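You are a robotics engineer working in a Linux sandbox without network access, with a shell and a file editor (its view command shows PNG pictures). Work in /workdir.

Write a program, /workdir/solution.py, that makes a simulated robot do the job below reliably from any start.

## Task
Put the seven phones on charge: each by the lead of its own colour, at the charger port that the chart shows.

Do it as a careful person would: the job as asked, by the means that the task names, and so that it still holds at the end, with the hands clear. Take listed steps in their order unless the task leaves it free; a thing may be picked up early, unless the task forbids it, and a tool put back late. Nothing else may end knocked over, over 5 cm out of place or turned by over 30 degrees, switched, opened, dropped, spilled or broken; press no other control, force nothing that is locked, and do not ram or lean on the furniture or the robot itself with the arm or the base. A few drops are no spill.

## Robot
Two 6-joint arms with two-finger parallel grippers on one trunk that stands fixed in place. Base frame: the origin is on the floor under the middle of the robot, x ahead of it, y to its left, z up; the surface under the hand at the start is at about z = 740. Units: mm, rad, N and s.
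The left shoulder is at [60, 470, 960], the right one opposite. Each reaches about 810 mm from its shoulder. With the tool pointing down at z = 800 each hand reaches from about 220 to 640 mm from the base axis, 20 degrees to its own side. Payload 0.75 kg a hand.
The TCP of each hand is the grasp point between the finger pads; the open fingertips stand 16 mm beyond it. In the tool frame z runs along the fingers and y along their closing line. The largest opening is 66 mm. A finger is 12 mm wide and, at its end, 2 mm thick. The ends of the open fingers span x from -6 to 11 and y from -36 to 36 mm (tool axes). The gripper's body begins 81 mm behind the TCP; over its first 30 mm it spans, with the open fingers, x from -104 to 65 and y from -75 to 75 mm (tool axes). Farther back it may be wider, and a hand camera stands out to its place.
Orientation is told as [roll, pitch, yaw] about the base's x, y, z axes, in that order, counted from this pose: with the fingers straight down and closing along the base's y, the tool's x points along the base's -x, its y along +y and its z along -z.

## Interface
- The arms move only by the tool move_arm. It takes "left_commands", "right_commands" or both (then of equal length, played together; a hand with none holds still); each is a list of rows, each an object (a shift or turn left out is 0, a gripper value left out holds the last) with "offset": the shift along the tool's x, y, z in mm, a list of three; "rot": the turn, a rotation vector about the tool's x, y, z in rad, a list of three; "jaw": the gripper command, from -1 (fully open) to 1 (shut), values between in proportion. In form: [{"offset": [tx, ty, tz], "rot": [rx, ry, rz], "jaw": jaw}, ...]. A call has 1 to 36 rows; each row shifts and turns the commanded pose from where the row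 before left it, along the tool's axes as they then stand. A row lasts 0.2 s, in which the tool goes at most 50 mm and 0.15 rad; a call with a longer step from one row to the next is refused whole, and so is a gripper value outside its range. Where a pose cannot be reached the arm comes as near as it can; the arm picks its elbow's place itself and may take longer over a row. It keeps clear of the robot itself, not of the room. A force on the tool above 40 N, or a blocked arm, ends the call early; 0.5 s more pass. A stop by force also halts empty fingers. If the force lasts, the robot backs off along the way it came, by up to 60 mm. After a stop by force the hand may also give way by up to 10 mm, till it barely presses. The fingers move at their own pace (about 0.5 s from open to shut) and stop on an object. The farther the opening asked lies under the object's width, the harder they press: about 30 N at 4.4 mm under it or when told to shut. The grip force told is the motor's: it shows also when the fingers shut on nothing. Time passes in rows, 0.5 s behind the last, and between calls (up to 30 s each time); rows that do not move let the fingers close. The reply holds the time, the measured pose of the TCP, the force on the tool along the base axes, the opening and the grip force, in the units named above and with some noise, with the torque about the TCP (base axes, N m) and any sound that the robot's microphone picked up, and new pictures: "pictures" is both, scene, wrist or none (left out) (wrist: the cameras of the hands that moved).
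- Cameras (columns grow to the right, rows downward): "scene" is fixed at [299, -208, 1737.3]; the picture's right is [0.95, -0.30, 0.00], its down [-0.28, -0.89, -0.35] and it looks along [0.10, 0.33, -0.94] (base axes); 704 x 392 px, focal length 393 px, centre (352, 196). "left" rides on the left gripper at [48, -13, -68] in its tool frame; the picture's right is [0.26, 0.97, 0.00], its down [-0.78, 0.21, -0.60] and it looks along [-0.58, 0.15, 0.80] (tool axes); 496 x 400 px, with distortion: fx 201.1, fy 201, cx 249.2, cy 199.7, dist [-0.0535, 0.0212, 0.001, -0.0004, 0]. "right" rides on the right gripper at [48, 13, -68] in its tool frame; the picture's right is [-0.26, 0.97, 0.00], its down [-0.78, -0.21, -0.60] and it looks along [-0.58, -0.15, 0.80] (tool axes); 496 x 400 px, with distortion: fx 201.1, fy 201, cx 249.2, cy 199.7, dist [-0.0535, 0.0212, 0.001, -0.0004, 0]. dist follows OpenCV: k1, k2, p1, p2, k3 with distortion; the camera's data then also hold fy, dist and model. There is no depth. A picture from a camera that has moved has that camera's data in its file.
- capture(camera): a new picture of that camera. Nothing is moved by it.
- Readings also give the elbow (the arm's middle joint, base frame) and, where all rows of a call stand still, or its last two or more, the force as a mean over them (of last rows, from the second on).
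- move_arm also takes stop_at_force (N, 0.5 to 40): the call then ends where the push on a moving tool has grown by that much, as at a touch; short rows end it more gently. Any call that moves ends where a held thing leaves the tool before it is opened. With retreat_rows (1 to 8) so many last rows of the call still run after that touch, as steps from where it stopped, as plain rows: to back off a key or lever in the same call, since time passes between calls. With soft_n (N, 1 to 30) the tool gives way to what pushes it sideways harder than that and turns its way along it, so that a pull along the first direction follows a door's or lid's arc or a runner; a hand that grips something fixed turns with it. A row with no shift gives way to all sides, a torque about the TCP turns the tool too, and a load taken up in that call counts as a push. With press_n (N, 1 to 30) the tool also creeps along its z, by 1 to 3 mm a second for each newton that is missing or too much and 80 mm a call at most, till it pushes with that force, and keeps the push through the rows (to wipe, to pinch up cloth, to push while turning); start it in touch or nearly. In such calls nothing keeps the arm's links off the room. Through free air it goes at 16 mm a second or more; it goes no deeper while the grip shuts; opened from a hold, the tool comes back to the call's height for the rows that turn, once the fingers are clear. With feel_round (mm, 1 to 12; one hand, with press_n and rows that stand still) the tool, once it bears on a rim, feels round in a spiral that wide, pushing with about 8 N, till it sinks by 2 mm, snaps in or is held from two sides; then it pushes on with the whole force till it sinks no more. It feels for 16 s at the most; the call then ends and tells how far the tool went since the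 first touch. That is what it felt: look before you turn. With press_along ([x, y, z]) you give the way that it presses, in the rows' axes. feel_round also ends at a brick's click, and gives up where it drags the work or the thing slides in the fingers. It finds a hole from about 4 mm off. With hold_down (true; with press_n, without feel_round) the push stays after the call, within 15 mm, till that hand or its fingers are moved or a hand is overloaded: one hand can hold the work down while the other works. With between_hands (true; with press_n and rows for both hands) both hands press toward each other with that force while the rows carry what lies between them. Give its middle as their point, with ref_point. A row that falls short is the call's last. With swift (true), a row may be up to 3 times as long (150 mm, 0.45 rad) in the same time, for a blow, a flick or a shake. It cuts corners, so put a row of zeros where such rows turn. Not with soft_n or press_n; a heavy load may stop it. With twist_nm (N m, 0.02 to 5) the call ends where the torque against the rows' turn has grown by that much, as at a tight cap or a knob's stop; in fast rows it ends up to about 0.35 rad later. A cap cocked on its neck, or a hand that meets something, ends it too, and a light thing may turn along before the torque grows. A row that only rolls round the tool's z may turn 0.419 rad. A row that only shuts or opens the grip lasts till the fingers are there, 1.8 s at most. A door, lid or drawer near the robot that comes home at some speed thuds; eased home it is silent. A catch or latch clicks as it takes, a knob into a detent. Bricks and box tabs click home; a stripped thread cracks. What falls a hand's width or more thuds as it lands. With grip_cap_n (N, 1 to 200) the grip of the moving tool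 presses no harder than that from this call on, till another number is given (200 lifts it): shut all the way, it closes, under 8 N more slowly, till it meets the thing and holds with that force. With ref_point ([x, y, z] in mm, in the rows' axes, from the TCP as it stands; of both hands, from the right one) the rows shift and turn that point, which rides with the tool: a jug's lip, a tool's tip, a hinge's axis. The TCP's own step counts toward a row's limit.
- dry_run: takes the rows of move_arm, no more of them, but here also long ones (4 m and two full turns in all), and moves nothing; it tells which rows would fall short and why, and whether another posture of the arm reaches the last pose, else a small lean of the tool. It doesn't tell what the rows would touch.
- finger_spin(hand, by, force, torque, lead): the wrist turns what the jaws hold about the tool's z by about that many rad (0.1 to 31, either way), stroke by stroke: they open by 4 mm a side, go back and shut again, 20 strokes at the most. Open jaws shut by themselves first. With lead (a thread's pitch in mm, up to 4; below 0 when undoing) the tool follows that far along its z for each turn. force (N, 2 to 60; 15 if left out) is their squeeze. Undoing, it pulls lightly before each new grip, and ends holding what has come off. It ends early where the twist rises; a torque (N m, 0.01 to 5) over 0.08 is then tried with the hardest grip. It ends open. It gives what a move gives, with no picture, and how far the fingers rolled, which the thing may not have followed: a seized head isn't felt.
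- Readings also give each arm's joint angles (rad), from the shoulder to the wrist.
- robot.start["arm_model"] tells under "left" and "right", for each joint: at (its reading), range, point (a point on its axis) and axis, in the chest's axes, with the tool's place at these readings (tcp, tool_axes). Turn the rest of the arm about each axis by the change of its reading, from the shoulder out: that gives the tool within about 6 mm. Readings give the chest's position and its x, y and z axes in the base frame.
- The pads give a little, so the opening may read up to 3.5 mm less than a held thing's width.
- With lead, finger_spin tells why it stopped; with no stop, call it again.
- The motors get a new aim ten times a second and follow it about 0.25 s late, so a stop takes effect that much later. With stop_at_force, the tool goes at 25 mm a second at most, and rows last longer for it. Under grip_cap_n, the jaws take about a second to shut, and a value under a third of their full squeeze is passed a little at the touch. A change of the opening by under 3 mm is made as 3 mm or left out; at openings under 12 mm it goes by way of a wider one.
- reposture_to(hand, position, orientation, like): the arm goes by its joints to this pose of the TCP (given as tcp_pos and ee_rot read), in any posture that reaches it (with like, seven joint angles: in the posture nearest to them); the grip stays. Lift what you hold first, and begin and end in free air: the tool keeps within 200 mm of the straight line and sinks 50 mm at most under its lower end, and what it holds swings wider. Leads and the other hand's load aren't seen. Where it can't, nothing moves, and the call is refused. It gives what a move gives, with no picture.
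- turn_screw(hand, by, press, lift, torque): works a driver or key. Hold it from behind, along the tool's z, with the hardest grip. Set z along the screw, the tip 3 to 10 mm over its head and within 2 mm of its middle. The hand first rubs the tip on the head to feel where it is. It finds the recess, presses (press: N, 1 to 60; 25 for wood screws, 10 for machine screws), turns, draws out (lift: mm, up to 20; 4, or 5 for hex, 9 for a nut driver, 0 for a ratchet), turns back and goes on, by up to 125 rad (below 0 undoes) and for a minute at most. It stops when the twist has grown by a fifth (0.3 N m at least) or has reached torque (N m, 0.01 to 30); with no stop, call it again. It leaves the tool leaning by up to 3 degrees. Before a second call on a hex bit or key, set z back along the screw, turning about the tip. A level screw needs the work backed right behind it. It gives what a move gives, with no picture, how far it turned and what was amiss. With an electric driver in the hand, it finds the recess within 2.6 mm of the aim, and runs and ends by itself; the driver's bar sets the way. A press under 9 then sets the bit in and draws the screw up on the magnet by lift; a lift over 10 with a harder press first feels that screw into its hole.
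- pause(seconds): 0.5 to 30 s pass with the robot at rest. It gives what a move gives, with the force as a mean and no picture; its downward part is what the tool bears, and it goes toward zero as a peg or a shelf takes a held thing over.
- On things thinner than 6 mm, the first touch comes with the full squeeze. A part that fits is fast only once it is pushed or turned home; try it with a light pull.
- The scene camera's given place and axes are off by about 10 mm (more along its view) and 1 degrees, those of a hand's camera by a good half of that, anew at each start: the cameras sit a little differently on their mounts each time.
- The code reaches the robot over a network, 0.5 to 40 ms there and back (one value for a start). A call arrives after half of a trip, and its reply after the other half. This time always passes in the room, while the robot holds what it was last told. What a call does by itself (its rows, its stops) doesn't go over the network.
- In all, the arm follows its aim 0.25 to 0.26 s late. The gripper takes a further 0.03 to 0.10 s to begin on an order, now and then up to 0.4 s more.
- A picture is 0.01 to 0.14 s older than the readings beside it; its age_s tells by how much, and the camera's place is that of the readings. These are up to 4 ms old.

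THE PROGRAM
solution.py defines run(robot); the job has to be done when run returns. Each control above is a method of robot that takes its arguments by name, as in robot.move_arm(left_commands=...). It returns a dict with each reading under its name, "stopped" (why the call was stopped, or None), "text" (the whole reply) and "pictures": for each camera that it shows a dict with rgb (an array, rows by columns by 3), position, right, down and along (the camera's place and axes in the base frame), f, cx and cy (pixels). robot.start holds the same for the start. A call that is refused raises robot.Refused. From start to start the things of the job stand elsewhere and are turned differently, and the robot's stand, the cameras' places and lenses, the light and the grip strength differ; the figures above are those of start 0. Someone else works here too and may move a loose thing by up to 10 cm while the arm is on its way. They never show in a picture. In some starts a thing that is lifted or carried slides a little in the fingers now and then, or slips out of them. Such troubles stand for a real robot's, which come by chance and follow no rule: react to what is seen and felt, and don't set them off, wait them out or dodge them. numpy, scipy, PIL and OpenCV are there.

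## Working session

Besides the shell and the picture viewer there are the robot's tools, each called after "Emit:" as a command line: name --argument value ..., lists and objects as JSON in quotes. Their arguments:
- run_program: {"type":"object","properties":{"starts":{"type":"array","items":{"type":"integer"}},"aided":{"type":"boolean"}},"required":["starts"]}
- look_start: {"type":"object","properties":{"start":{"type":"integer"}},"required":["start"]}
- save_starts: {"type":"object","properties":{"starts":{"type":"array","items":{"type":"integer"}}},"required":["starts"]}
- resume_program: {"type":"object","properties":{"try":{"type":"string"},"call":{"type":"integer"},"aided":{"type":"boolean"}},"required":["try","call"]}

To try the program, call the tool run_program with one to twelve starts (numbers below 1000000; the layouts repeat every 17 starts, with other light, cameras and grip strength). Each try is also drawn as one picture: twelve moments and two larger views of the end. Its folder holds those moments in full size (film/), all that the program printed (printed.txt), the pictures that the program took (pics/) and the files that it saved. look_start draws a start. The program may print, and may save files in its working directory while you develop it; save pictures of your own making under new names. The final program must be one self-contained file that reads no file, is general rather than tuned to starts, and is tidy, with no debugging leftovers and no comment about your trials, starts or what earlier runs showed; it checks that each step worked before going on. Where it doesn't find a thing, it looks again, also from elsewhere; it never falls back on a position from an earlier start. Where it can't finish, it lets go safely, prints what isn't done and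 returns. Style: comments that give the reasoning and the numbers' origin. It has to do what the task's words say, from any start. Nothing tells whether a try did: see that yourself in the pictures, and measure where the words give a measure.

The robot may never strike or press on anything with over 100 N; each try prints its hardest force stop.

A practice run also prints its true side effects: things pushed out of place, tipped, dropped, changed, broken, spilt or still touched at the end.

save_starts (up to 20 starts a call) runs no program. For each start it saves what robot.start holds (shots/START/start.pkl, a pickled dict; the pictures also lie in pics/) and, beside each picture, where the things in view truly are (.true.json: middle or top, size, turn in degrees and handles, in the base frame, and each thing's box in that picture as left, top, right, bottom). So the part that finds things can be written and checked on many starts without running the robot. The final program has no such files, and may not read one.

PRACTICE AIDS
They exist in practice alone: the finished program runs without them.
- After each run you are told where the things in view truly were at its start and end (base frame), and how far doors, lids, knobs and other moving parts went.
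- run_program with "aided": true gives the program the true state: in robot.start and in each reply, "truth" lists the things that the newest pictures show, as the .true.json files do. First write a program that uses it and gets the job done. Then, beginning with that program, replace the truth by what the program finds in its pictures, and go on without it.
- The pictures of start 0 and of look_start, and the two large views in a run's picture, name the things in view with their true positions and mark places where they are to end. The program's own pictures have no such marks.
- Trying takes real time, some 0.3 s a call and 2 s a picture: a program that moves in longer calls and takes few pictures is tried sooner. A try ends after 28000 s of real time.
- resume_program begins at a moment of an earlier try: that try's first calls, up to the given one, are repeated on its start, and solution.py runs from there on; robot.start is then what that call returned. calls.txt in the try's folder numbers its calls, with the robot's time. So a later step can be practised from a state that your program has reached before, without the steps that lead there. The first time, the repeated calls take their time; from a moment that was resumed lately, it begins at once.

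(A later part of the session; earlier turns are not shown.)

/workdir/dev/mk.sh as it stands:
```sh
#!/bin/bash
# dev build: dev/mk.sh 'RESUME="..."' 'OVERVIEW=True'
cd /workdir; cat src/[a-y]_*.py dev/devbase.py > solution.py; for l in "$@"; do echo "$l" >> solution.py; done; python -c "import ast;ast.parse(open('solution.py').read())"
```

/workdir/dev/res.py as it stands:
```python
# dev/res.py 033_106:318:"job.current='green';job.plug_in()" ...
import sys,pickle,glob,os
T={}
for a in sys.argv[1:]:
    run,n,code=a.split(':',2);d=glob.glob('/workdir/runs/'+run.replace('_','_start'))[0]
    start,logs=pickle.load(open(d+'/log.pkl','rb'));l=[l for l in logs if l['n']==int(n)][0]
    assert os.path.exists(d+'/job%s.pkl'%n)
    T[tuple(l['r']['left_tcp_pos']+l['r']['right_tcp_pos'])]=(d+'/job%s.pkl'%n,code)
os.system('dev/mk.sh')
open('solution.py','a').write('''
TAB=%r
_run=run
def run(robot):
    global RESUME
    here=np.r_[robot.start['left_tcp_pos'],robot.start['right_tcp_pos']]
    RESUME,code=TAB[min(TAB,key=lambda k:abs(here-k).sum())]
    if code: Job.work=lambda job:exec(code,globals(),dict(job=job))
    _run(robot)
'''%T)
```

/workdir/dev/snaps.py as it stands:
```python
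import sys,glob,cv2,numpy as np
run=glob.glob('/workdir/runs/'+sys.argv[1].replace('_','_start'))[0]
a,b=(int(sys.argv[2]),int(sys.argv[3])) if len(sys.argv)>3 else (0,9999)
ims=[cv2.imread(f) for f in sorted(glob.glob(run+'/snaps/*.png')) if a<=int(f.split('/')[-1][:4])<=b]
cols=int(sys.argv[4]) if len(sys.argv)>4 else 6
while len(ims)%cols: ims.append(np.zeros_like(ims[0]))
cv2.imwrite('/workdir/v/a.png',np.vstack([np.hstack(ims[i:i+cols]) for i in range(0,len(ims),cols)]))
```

```bash
cd /workdir; python dev/res.py "033_106:318:job.current='green';job.plug_in()" "033_125:218:job.current='white';job.plug_in()" "031_117:331:job.current='yellow';job.plug_in()" "033_114:817:job.review()"; tail -12 solution.py | cut -c1-300
```

```text
    im=ortho(pic,cam,2).copy();cv2.putText(im,'%d trace'%CALL[0],(3,20),0,.7,(255,255,255),2)
    for q in way: cv2.circle(im,(int((330-q[1])*1.5),int((110-q[0])*1.5)),1,(0,0,0),-1)
    os.makedirs('over',exist_ok=True);cv2.imwrite('over/%04d.png'%CALL[0],im)

TAB={(413.4, 166.8, 848.7, 298.8, -449.9, 998.3): ('/workdir/runs/033_start106/job318.pkl', "job.current='green';job.plug_in()"), (477.1, 237.5, 843.3, 298.4, -449.2, 997.8): ('/workdir/runs/033_start125/job218.pkl', "job.current='white';job.plug_in()"), (418.2, 233.1, 841.6, 298.7, -449.2, 997.5): 
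_run=run
def run(robot):
    global RESUME
    here=np.r_[robot.start['left_tcp_pos'],robot.start['right_tcp_pos']]
    RESUME,code=TAB[min(TAB,key=lambda k:abs(here-k).sum())]
    if code: Job.work=lambda job:exec(code,globals(),dict(job=job))
    _run(robot)
```

Emit:
resume_program --try "033_start106" --call 318 --aided true

```text
start 106: the program ran to its end; ended at 729 s after 56 calls; force stops 1, the hardest at 40 N; side effects: none; picture: runs/035_start106/film.png
truly, at the start (base frame, mm): red lead middle [314.0, 289.0, 744.0]; wide red plug middle [409.0, 346.0, 745.0], turned -72.0 degrees; narrow red plug middle [422.0, 297.0, 744.0], turned -71.0 degrees; white lead middle [276.0, 388.0, 742.0]; wide white plug middle [347.0, 472.0, 744.0], turned -53.0 degrees; narrow white plug middle [374.0, 434.0, 744.0], turned -53.0 degrees; green lead middle [391.0, 71.0, 743.0]; wide green plug middle [470.0, 147.0, 744.0], turned -59.0 degrees; narrow green plug middle [492.0, 107.0, 744.0], turned -59.0 degrees; yellow lead middle [368.0, 282.0, 742.0]; wide yellow plug middle [470.0, 241.0, 744.0], turned -123.0 degrees; narrow yellow plug middle [443.0, 204.0, 744.0], turned -124.0 degrees; blue lead middle [285.0, -118.0, 742.0]; wide blue plug middle [370.0, -48.0, 744.0], turned -62.0 degrees; narrow blue plug middle [389.0, -89.0, 744.0], turned -62.0 degrees; purple lead middle [362.0, 37.0, 743.0]
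truly, at the end (base frame, mm): red lead middle [448.0, 325.0, 762.0]; wide red plug middle [500.0, 232.0, 760.0], turned -90.0 degrees; narrow red plug middle [550.0, 392.0, 796.0], turned -90.0 degrees; white lead middle [276.0, 388.0, 742.0]; wide white plug middle [347.0, 472.0, 744.0], turned -53.0 degrees; green lead middle [443.0, 168.0, 763.0]; wide green plug middle [500.0, 94.0, 760.0], turned -91.0 degrees; narrow green plug middle [550.0, 224.0, 795.0], turned -90.0 degrees; yellow lead middle [269.0, 275.0, 742.0]; wide yellow plug middle [394.0, 295.0, 744.0], turned -89.0 degrees; narrow yellow plug middle [344.0, 198.0, 744.0], turned -112.0 degrees; blue lead middle [286.0, -116.0, 742.0]; wide blue plug middle [371.0, -43.0, 744.0], turned -63.0 degrees; narrow blue plug middle [389.0, -90.0, 744.0], turned -64.0 degrees; purple lead middle [337.0, 58.0, 747.0]; wide purple plug middle [450.0, 158.0, 745.0], turned -88.0 degrees
Not plugged in: the wide white plug, the narrow white plug, the wide yellow plug, the narrow yellow plug, the wide blue plug, the narrow blue plug, the wide purple plug, the narrow purple plug, the wide orange plug, the narrow orange plug.
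```

```bash
cd /workdir; grep -v " gap \| feel \| down " runs/035_start106/notes.txt | cut -c1-170 | head -60; python dev/snaps.py 035_106 0 60 5
```

```text
#0 ===== room yellow narrow
#1   find [-152.75   50.      0.  ] narrow 0.91 0.91 [-128.71   51.36    3.73] -12.64
#1   find [-152.75   50.      0.  ] wide 0.72 0.42 [-101.78  157.87    4.09] 10.18
#1   hemmed 76 33
#3   drag -0.76 bare [-172.67   62.24    2.  ] -16.64 [-212.67   62.24    2.  ] [-180.23   58.57    2.66] left 0.00 0
#5   cord -1 1.00
#11   shut 1.00 33.60 [-0.62  0.01  0.25 -0.36 -1.13  0.24]
#16 ===== green narrow 4.11
#17   find [-82.75  60.     0.  ] narrow 0.91 0.91 [-66.06  70.63   4.14] -5.84
#17   hemmed 0 0
#17   grip (14 1.24 left 20.00 15 0.00)
#19   aim 0.98 65 [ 0.87 -0.15  1.99 53.21 -7.97  0.51] [-65.19  70.48   6.12] roll 50.01
#19   grip (14 1.73 left 15.00 15 48.00)
#22   aim 0.97 66 [0.35 0.47 0.14 0.66 2.67 1.06] [-64.84  70.94   6.26] roll 50.44
#23   aim 0.92 44 [-0.18 -0.91  0.93  3.39 -1.26 -1.1 ] [-65.01  70.03   7.2 ] roll 53.93
#29   scoop [ 1.52 -0.64  1.22  0.59 -0.68  1.07] [-6.3  8.2  9.1]
#30   shut 11.70 33.40 [ 1.84 -1.13  0.93  0.36 -0.9   1.06]
#33   measure 0.81 38 [-0.36  0.12 -1.71 -0.12  2.32  0.41] 11.70
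#33   locate (0.86 275 [-0.22 -0.3  -0.61 -0.01  0.02  0.02])
#34   measure 0.77 36 [-0.64 -0.07  0.74  0.07 -1.43 -0.03] 11.70
#34   locate (0.83 290 [-0.09 -0.01 -0.09 -0.04  0.02 -0.01])
#47   push 2.00 [ 0.97 -0.87  0.31] [-12.7   4.5   4.8] False False
#48   push 4.00 [ 1.18 -0.87  0.31] [-14.5   4.9   2.8] False False
#49   push 6.00 [ 2.   -0.76  0.54] [-14.2   3.    2.1] False False
#50   push 8.00 [ 2.85 -0.47  0.4 ] [-13.3   1.9   1.4] False False
#51   push 10.00 [ 5.56 -0.39  0.67] [-19.3   4.7   0.3] True False
#52   push 14.00 [ 7.09 -0.6   0.61] [-24.1   2.8   3.1] True False
#53   relaxed [ 7.05 -0.29  0.56] [-7.2  2.1  6.3] True
```

View /workdir/v/a.png

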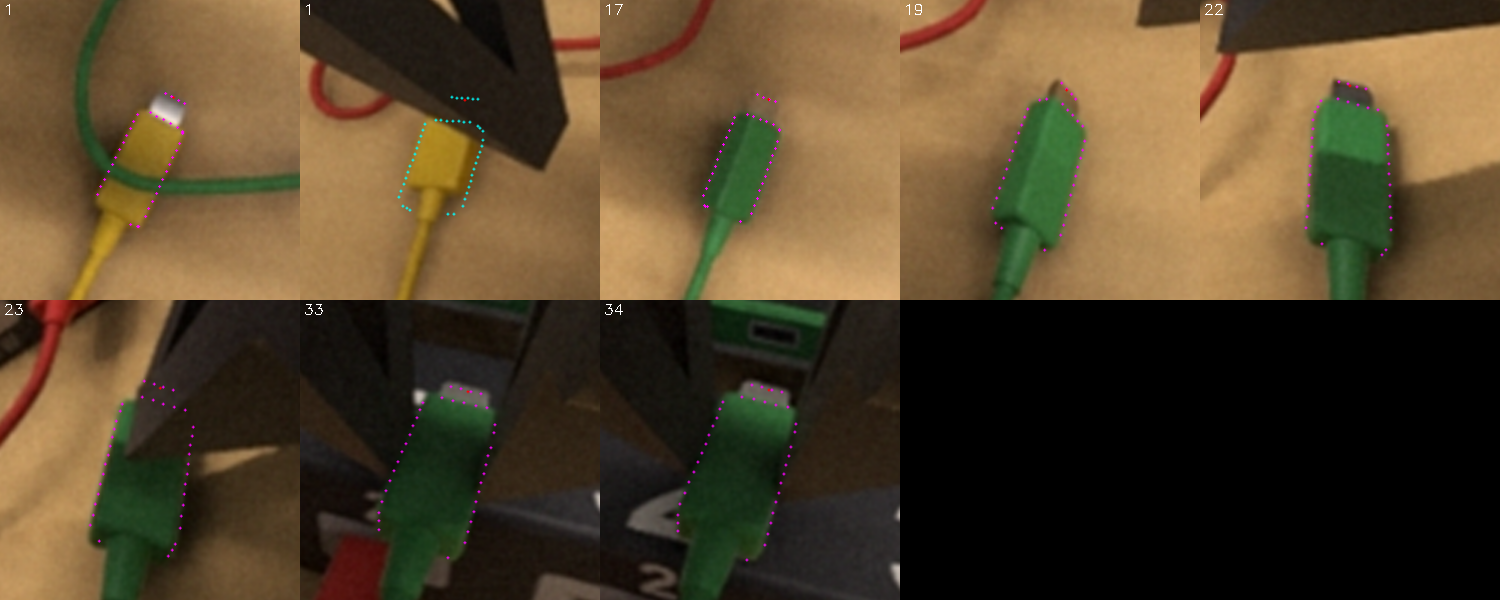

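Emit:
resume_program --try "033_start125" --call 218 --aided true

```text
start 125: the program ran to its end; ended at 800 s after 123 calls; force stops 0; side effects: none; picture: runs/036_start125/film.png
truly, at the start (base frame, mm): red lead middle [377.0, 193.0, 743.0]; wide red plug middle [484.0, 220.0, 744.0], turned -88.0 degrees; narrow red plug middle [482.0, 174.0, 744.0], turned -88.0 degrees; white lead middle [364.0, 414.0, 742.0]; wide white plug middle [462.0, 466.0, 744.0], turned -74.0 degrees; narrow white plug middle [472.0, 421.0, 744.0], turned -74.0 degrees; green lead middle [326.0, 59.0, 742.0]; wide green plug middle [431.0, 93.0, 744.0], turned -84.0 degrees; narrow green plug middle [434.0, 47.0, 744.0], turned -84.0 degrees; yellow lead middle [302.0, 206.0, 743.0]; wide yellow plug middle [411.0, 198.0, 745.0], turned -107.0 degrees; narrow yellow plug middle [396.0, 151.0, 744.0], turned -112.0 degrees; blue lead middle [411.0, -187.0, 746.0]; wide blue plug middle [513.0, -150.0, 744.0], turned -82.0 degrees; narrow blue plug middle [517.0, -196.0, 744.0], turned -82.0 degrees; purple lead middle [320.0, -63.0, 742.0]
truly, at the end (base frame, mm): red lead middle [458.0, 283.0, 759.0]; wide red plug middle [500.0, 182.0, 760.0], turned -91.0 degrees; narrow red plug middle [550.0, 342.0, 795.0], turned -90.0 degrees; white lead middle [395.0, 293.0, 757.0]; wide white plug middle [500.0, 228.0, 759.0], turned -91.0 degrees; narrow white plug middle [456.0, 403.0, 746.0], turned -40.0 degrees; green lead middle [326.0, 59.0, 742.0]; wide green plug middle [431.0, 93.0, 744.0], turned -84.0 degrees; narrow green plug middle [434.0, 47.0, 744.0], turned -84.0 degrees; yellow lead middle [361.0, 292.0, 742.0]; wide yellow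 plug middle [411.0, 203.0, 744.0], turned -171.0 degrees; narrow yellow plug middle [374.0, 180.0, 744.0], turned -162.0 degrees; blue lead middle [411.0, -187.0, 746.0]; wide blue plug middle [513.0, -150.0, 744.0], turned -82.0 degrees; narrow blue plug middle [517.0, -196.0, 744.0], turned -82.0 degrees; purple lead middle [320.0, -63.0, 742.0]
The narrow white plug: the fingers are 7.0 mm apart, which is not the plug's width.
The narrow white plug: neither it nor its cord lies where a hand can take it.
The narrow white plug: the left hand cannot reach [-64. 310. 105.].
The narrow white plug: neither it nor its cord lies where a hand can take it.
The narrow white plug: the left hand cannot reach [-66. 308. 105.].
Not plugged in: the narrow white plug, the wide green plug, the narrow green plug, the wide yellow plug, the narrow yellow plug, the wide blue plug, the narrow blue plug, the wide purple plug, the narrow purple plug, the wide orange plug, the narrow orange plug.
```

Emit:
resume_program --try "031_start117" --call 331 --aided true

```text
start 117: the program ran to its end; ended at 1076 s after 170 calls; force stops 1, the hardest at 40 N; side effects: none; picture: runs/037_start117/film.png
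truly, at the start (base frame, mm): red lead middle [384.0, 207.0, 742.0]; wide red plug middle [481.0, 257.0, 744.0], turned -75.0 degrees; narrow red plug middle [491.0, 212.0, 744.0], turned -75.0 degrees; white lead middle [397.0, 467.0, 742.0]; wide white plug middle [502.0, 434.0, 744.0], turned -120.0 degrees; narrow white plug middle [477.0, 395.0, 744.0], turned -120.0 degrees; green lead middle [384.0, 98.0, 744.0]; wide green plug middle [487.0, 132.0, 744.0], turned -85.0 degrees; narrow green plug middle [492.0, 87.0, 744.0], turned -86.0 degrees; yellow lead middle [301.0, 98.0, 744.0]; wide yellow plug middle [405.0, 138.0, 744.0], turned -83.0 degrees; narrow yellow plug middle [408.0, 91.0, 744.0], turned -79.0 degrees; blue lead middle [392.0, -180.0, 742.0]; wide blue plug middle [477.0, -134.0, 744.0], turned -54.0 degrees; narrow blue plug middle [503.0, -172.0, 744.0], turned -54.0 degrees; purple lead middle [364.0, 53.0, 743.0]
truly, at the end (base frame, mm): red lead middle [379.0, 224.0, 742.0]; wide red plug middle [479.0, 263.0, 744.0], turned -77.0 degrees; narrow red plug middle [481.0, 247.0, 744.0], turned -70.0 degrees; white lead middle [397.0, 467.0, 742.0]; wide white plug middle [502.0, 434.0, 744.0], turned -120.0 degrees; narrow white plug middle [477.0, 395.0, 744.0], turned -120.0 degrees; green lead middle [442.0, 123.0, 757.0]; wide green plug middle [500.0, 45.0, 760.0], turned -94.0 degrees; narrow green plug middle [550.0, 174.0, 795.0], turned -90.0 degrees; yellow lead middle [423.0, 110.0, 761.0]; wide yellow plug middle [460.0, 202.0, 748.0], turned 110.0 degrees; narrow yellow plug middle [550.0, 90.0, 795.0], turned 90.0 degrees; blue lead middle [392.0, -180.0, 742.0]; wide blue plug middle [477.0, -134.0, 744.0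], turned -54.0 degrees; narrow blue plug middle [503.0, -172.0, 744.0], turned -54.0 degrees; purple lead middle [348.0, 281.0, 742.0]
The wide yellow plug: the fingers are 7.9 mm apart, which is not the plug's width.
The wide yellow plug: the fingers are 7.9 mm apart, which is not the plug's width.
The wide yellow plug: the fingers shut on something else than the plug alone.
The wide yellow plug: the fingers are 7.9 mm apart, which is not the plug's width.
The wide yellow plug: the fingers shut on something else than the plug alone.
Not plugged in: the wide red plug, the narrow red plug, the wide white plug, the narrow white plug, the wide yellow plug, the wide blue plug, the narrow blue plug, the wide purple plug, the narrow purple plug, the wide orange plug, the narrow orange plug.
```

Emit:
resume_program --try "033_start114" --call 817 --aided true

```text
start 114: the program ran to its end; ended at 1560 s after 50 calls; force stops 6, the hardest at 40 N; side effects: none; picture: runs/038_start114/film.png
truly, at the start (base frame, mm): red lead middle [252.0, 260.0, 742.0]; wide red plug middle [359.0, 284.0, 744.0], turned -90.0 degrees; narrow red plug middle [357.0, 238.0, 744.0], turned -90.0 degrees; white lead middle [333.0, 421.0, 742.0]; wide white plug middle [443.0, 435.0, 744.0], turned -95.0 degrees; narrow white plug middle [436.0, 390.0, 744.0], turned -95.0 degrees; green lead middle [275.0, 135.0, 742.0]; wide green plug middle [380.0, 170.0, 744.0], turned -84.0 degrees; narrow green plug middle [383.0, 124.0, 744.0], turned -84.0 degrees; yellow lead middle [371.0, 187.0, 743.0]; wide yellow plug middle [474.0, 221.0, 744.0], turned -84.0 degrees; narrow yellow plug middle [477.0, 175.0, 744.0], turned -84.0 degrees; blue lead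 middle [298.0, -40.0, 743.0]; wide blue plug middle [408.0, -37.0, 745.0], turned -98.0 degrees; narrow blue plug middle [398.0, -80.0, 744.0], turned -101.0 degrees; purple lead middle [338.0, 11.0, 743.0]
truly, at the end (base frame, mm): red lead middle [444.0, 326.0, 767.0]; wide red plug middle [500.0, 232.0, 760.0], turned -91.0 degrees; narrow red plug middle [550.0, 392.0, 796.0], turned -90.0 degrees; white lead middle [444.0, 332.0, 763.0]; wide white plug middle [500.0, 278.0, 760.0], turned -90.0 degrees; narrow white plug middle [550.0, 308.0, 795.0], turned -90.0 degrees; green lead middle [440.0, 178.0, 769.0]; wide green plug middle [500.0, 94.0, 760.0], turned -91.0 degrees; narrow green plug middle [550.0, 224.0, 796.0], turned -90.0 degrees; yellow lead middle [434.0, 150.0, 756.0]; wide yellow plug middle [500.0, 186.0, 760.0], turned -91.0 degrees; narrow yellow plug middle [550.0, 140.0, 795.0], turned -91.0 degrees; blue lead middle [432.0, 80.0, 758.0]; wide blue plug middle [500.0, 140.0, 760.0], turned -90.0 degrees; narrow blue plug middle [550.0, 56.0, 795.0], turned -90.0 degrees; purple lead middle [439.0, -55.0, 761.0]
All seven phones are on charge.
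```

```bash
cd /workdir; grep -v " gap \| feel \| down \| find \|locate" runs/036_start125/notes.txt | cut -c1-150 | head -50; echo; grep -v " gap \| feel \| down \| find \|locate" runs/037_start117/notes.txt | cut -c1-150 | head -70; echo;  grep -v " gap \| feel \| down \| find \|locate" runs/038_start114/notes.txt | cut -c1-130 | head -40; python dev/snaps.py 036_125 0 130 6; cp v/a.png v/b.png; python dev/snaps.py 037_117 0 170 6
```

```text
#0 ===== white narrow 0.77
#17   hemmed 0 0
#17   grip (14 0.15 left 30.00 15 0.00)
#19   aim 1.00 67 [  0.35   0.07   0.44 -62.77 -63.97   1.88] [-37.17 315.01   7.18] roll -89.36
#19   grip (1.20 135.00 left 25.00 12 20.00)
#22   aim 1.00 67 [-0.18 -0.14 -0.55 -0.27 -0.59 -0.39] [-37.35 314.88   6.63] roll -89.97
#23   aim 0.97 65 [ 0.03  0.13  0.1   0.77 -0.2  -0.08] [-37.31 315.     6.73] roll -89.57
#27   SIDESTEP 3 0.00 0.00
#34   scoop [-0.67 -0.35  0.75 -0.3  -0.17 -0.68] [-7.6  1.2  9.3]
#35   shut 7.00 32.90 [-0.62 -0.02  0.4  -0.36  0.02 -0.34]
#35 TROUBLE the fingers are 7.0 mm apart, which is not the plug's width
#35   place [-50. 320.   4.] 0.97 0.97
#36   lay on its side 78.00 [-0.73  0.73]
#42 ===== white narrow 12.39
#59   hemmed 0 0
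#59   grip None
#61 TROUBLE neither it nor its cord lies where a hand can take it
#61 ===== white narrow 21.70
#78   hemmed 0 0
#78   grip (14 1.04 left 30.00 12 0.00)
#80   aim 1.00 67 [  0.73  -0.36   3.07 -53.65 -69.6    0.97] [-47.73 320.08   7.05] roll -89.88
#80   grip (2.84 100.91 left 35.00 12 30.00)
#81 TROUBLE the left hand cannot reach [-64. 310. 105.]
#82 ===== white narrow 34.42
#99   hemmed 0 0
#99   grip None
#101 TROUBLE neither it nor its cord lies where a hand can take it
#101 ===== white narrow 43.33
#118   grip (14 2.07 left 20.00 18 0.00)
#120   aim 1.00 67 [  0.12  -1.43   3.05 -54.76 -70.89   3.01] [-47.57 320.28   6.86] roll -89.85
#120   grip (3.13 101.20 left 35.00 15 30.00)
#121 TROUBLE the left hand cannot reach [-66. 308. 105.]

#0 ===== yellow wide 1.14
#17   hemmed 37 9
#19   drag -0.87 wide [-45.56 143.91   3.75] 24.60 [-44.32  98.23   4.38] [-57.97  98.23   3.92] left 30.00 15
#21   aim 1.00 78 [ -4.38  -1.84   4.76 -71.75 -33.04  16.82] [-49.94 142.07   8.51] roll -79.51
#22   aim 0.95 75 [-1.96 -1.74  1.91 -2.51 -0.64 -0.8 ] [-51.91 140.33  10.42] roll -81.97
#27   shut 7.90 24.80 [ 0.57 -0.56  0.96 -0.76 -0.92  1.05]
#32 ===== yellow wide 8.71
#35   grip (14 0.05 left 30.00 15 0.00)
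#37   aim 0.96 75 [ -1.89  -1.59   6.72 -82.21 -28.17   2.78] [-25.57 123.65  10.51] roll -85.99
#37   grip (0.19 61.10 left 15.00 12 40.00)
#40   aim 0.86 67 [ 0.01 -0.09 -1.13 -6.94  7.69 -0.78] [-25.56 123.56   9.38] roll -89.71
#41   aim 1.00 56 [ 0.22 -0.35  0.87 -0.21 -5.9   1.03] [-25.33 123.2   10.25] roll -92.03
#47   scoop [ 2.09 -0.89  1.36 -1.27 -1.1  -1.52] [-4.8  2.1 10. ]
#48   shut 7.90 25.20 [ 2.17 -1.1   0.12 -1.46 -1.03 -1.52]
#48 TROUBLE the fingers are 7.9 mm apart, which is not the plug's width
#48   place [-70.   210.     4.38] 1.22 1.22
#49   lay on its side 78.00 [ 0.73 -0.73]
#56 ===== yellow wide 12.35
#59   hemmed 56 0
#61   drag 0.73 wide [-79.79 203.67   4.12] 43.48 [-114.68  204.63    4.38] [-128.33  204.63    4.17] left 25.00 21
#63   aim 0.86 67 [-1.15 -5.18  4.19 47.28 59.3   5.12] [-80.94 198.49   8.3 ] roll 76.05
#64   aim 0.95 74 [ 0.21  0.49 -0.79 -3.91  5.57 -1.09] [-80.73 198.99   7.52] roll 78.16
#69   shut 7.90 24.00 [ 1.71 -2.42  0.78 -0.78 -0.96  0.44]
#74 ===== yellow wide 16.01
#77   hemmed 12 0
#77   grip (14 0.75 left 35.00 15 0.00)
#79   aim 0.99 77 [ 1.24 -4.89  4.53 47.89 57.29  0.33] [-120.25  211.45    8.89] roll 76.57
#79   grip (14 39.00 left 25.00 15 40.00)
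#82   aim 0.97 77 [-0.91 -1.48  1.05 -0.12  1.72  0.53] [-121.16  209.97    9.94] roll 77.83
#83   aim 0.96 68 [ 0.31 -0.24 -0.47 -1.73 -1.05 -0.51] [-120.85  209.74    9.47] roll 75.92
#89   scoop [ 2.17 -2.51  1.52 -1.05 -1.46 -0.3 ] [ 1.1 -0.7 10. ]
#90   shut 7.90 24.70 [ 1.85 -1.69  0.69 -0.79 -1.28 -0.36]
#90 TROUBLE the fingers are 7.9 mm apart, which is not the plug's width
#90   place [-50.   120.     4.38] 1.07 1.07
#91   lay on its side 78.00 [-0.73  0.73]
#97 ===== yellow wide 19.55
#98   hemmed 0 0
#98   grip (14 6.08 left 15.00 12 0.00)
#100   aim 0.99 78 [ -1.84   0.86   6.83  47.47 -30.43   0.33] [-38.51 125.27  10.5 ] roll 56.56
#100   grip (14 10.50 left 15.00 12 48.00)
#103   aim 0.97 78 [-1.38 -0.3   0.86 -0.02  1.45  0.04] [-39.89 124.96  11.36] roll 55.80
#104   aim 0.82 54 [-0.17  0.39  0.09  1.64 -0.25  0.54] [-40.06 125.35  11.45] roll 57.34
#110   scoop [ 1.2  -1.75  1.91 -0.54 -1.52 -1.04] [-3.4  4.8 10.9]
#111   shut 17.80 24.10 [ 1.71 -1.53  1.58 -0.35 -1.56 -1.03]
#114 TROUBLE the fingers shut on something else than the plug alone
#114 ===== yellow wide 22.61
#131   hemmed 3 0
#131   grip (14 9.60 left 15.00 21 0.00)
#133   aim 1.00 78 [ -0.8   -2.52   7.61  61.65 -34.36   1.21] [-40.25 126.87  10.86] roll 72.79
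#133   grip (14 27.27 left 15.00 15 48.00)
#136   aim 0.95 76 [-0.57 -0.7   0.16 -0.78  0.43 -1.42] [-40.82 126.17  11.01] roll 71.90
#137   aim 0.93 62 [-0.66  0.19 -0.07  0.96  0.53  1.06] [-41.47 126.36  10.94] roll 72.47
#143   scoop [ 1.32 -0.36  1.43 -0.32 -1.4  -1.61] [-4.1  5.1 10.8]
#144   shut 7.90 24.80 [-2.07 -6.1   3.92 -0.19 -1.67 -2.36]
#144 TROUBLE the fingers are 7.9 mm apart, which is not the plug's width
#144   place [-50.   120.     4.38] 0.79 0.79
#145   lay on its side 78.00 [-0.73  0.73]
#151 ===== yellow wide 30.53
#152   hemmed 0 0
#152   grip (14 0.20 left 30.00 15 0.00)
#154   aim 0.97 77 [  0.14  -0.02   2.02 -87.61 -19.58   2.08] [-42.28 111.57   9.01] roll -89.82
#154   grip (0.05 51.00 left 15.00 18 48.00)
#157   aim 0.96 76 [ -0.05   0.36   0.37 173.8   41.91  -3.6 ] [-42.33 111.93   9.39] roll 88.96
#158   aim 1.00 60 [-0.14 -1.07 -0.02  1.33 -0.49 -0.59] [-42.47 110.86   9.36] roll 90.15
#164   scoop [ 0.5  -1.49  2.03 -0.44 -1.15  0.21] [-1.3  0.6  7.7]
#165   shut 10.20 24.80 [ 0.74 -3.21  6.15 -0.11 -1.74 -0.06]
#168 TROUBLE the fingers shut on something else than the plug alone

#1   sitting orange narrow 0.96 [-0.84  0.08  0.38  0.21  4.77  0.41] None
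#2   sitting purple narrow 0.85 [-1.95  0.07  0.3   1.7   1.32  1.73] None
#3   sitting purple wide 0.99 [-0.64  0.16  0.28  0.17  0.05 -2.43] None
#5   sitting orange wide 0.91 [-0.84 -0.18  0.49 -0.32  3.2  -0.2 ] None
#6   sitting blue narrow 0.99 [-1.02 -0.12  0.56 -0.66  0.99 -0.84] ([550.0, 56.0, 796.0] -91.00 90)
#7   sitting green wide 0.93 [-1.18 -0.14  0.41  1.17  2.05 -2.24] ([500.0, 94.0, 760.0] -91.00 91)
#8   sitting blue wide 0.72 [-2.3  -0.5  -0.12 -0.56 -0.45  6.08] ([498.0, 138.0, 760.0] -84.00 90)
#8 PRESS blue wide
#8   grip (14 4.66 left 30.00 12 0.00)
#17   shut 15.90 31.30 [ 2.4   0.05  3.69 -1.02 -0.81  0.25]
#18   push 2.00 [ 8.37 -0.11 -0.03] [-3.4 -0.2  5.7] False False
#19   push 4.00 [ 8.41 -0.    0.02] [-6.9  1.   4.4] False False
#20   push 6.00 [ 8.51  0.04 -0.07] [-8.5  0.4  3.5] False False
#21   push 8.00 [ 8.61  0.04 -0.07] [-9.5  1.2  4.9] False False
#22   push 10.00 [ 8.6   0.11 -0.08] [-13.3   3.    4. ] False False
#23   push 12.00 [ 8.67  0.14 -0.12] [-15.6   2.2   4.6] False False
#24   push 14.00 [10.35  0.33 -0.05] [-16.4   3.2   2.5] False False
#25   push 16.00 [10.62  0.37 -0.1 ] [-19.7   4.1   3.9] False False
#26   push 18.00 [10.66  0.45 -0.18] [-26.3   8.7   5.7] False False
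#27   push 20.00 [10.87  0.57 -0.26] [-31.6   8.4   7.3] False False
#28   push 28.00 [12.37  0.28 -0.03] [ 0.4 -0.2  3.6] False True
#29   relaxed [12.2   0.11  0.13] [ 4.8 -4.4  3.6] False
#34   sitting orange narrow 0.81 [-0.82  0.04  0.34  0.32  5.95  0.49] None
#35   sitting purple narrow 0.93 [-1.57  0.03  0.22  1.24  0.08  1.82] None
#36   sitting purple wide 0.99 [-0.89  0.17  0.45  0.    0.49 -2.28] None
#38   sitting orange wide 0.96 [-0.62 -0.12  0.27 -0.43  1.97  0.2 ] None
#39   sitting blue narrow 0.96 [-1.08 -0.15  0.45  0.01  2.43 -0.63] ([550.0, 56.0, 795.0] -90.00 90)
#40   sitting green wide 0.98 [-1.12 -0.01  0.36  0.99  1.49 -2.17] ([500.0, 94.0, 760.0] -91.00 91)
#41   sitting blue wide 0.55 [-0.33  0.17  0.17  0.57  0.82 -0.03] ([500.0, 140.0, 760.0] -90.00 92)
#42   sitting blue wide 0.72 [-0.53  0.36  0.39 -0.84 -0.51  0.1 ] ([500.0, 140.0, 760.0] -90.00 92)
#43   sitting yellow narrow 1.00 [-0.96 -0.09  0.55  0.58  2.66 -1.32] ([550.0, 140.0, 795.0] -91.00 91)
#44   sitting yellow wide 0.85 [-0.78  0.18 -0.12  1.04 -1.85 -0.63] ([500.0, 186.0, 760.0] -91.00 91)
#45   sitting green narrow 1.00 [-0.63 -0.07  0.42 -0.04  3.25  0.19] ([550.0, 224.0, 796.0] -90.00 87)
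#46   sitting red wide 0.70 [-0.69 -0.51  0.29  0.11  2.38 -1.95] ([500.0, 232.0, 760.0] -91.00 91)
#47   sitting white wide 1.00 [-0.58 -0.04  0.35  0.15 -1.65 -0.51] ([500.0, 278.0, 760.0] -90.00 92)
#48   sitting white narrow 0.79 [-0.46 -0.09  0.32  0.2  -0.26 -0.36] ([550.0, 308.0, 795.0] -90.00 90)
#49   sitting red narrow 0.95 [-0.54 -0.05 -0.02  0.23  0.82 -0.11] ([550.0, 392.0, 796.0] -90.00 88)
```

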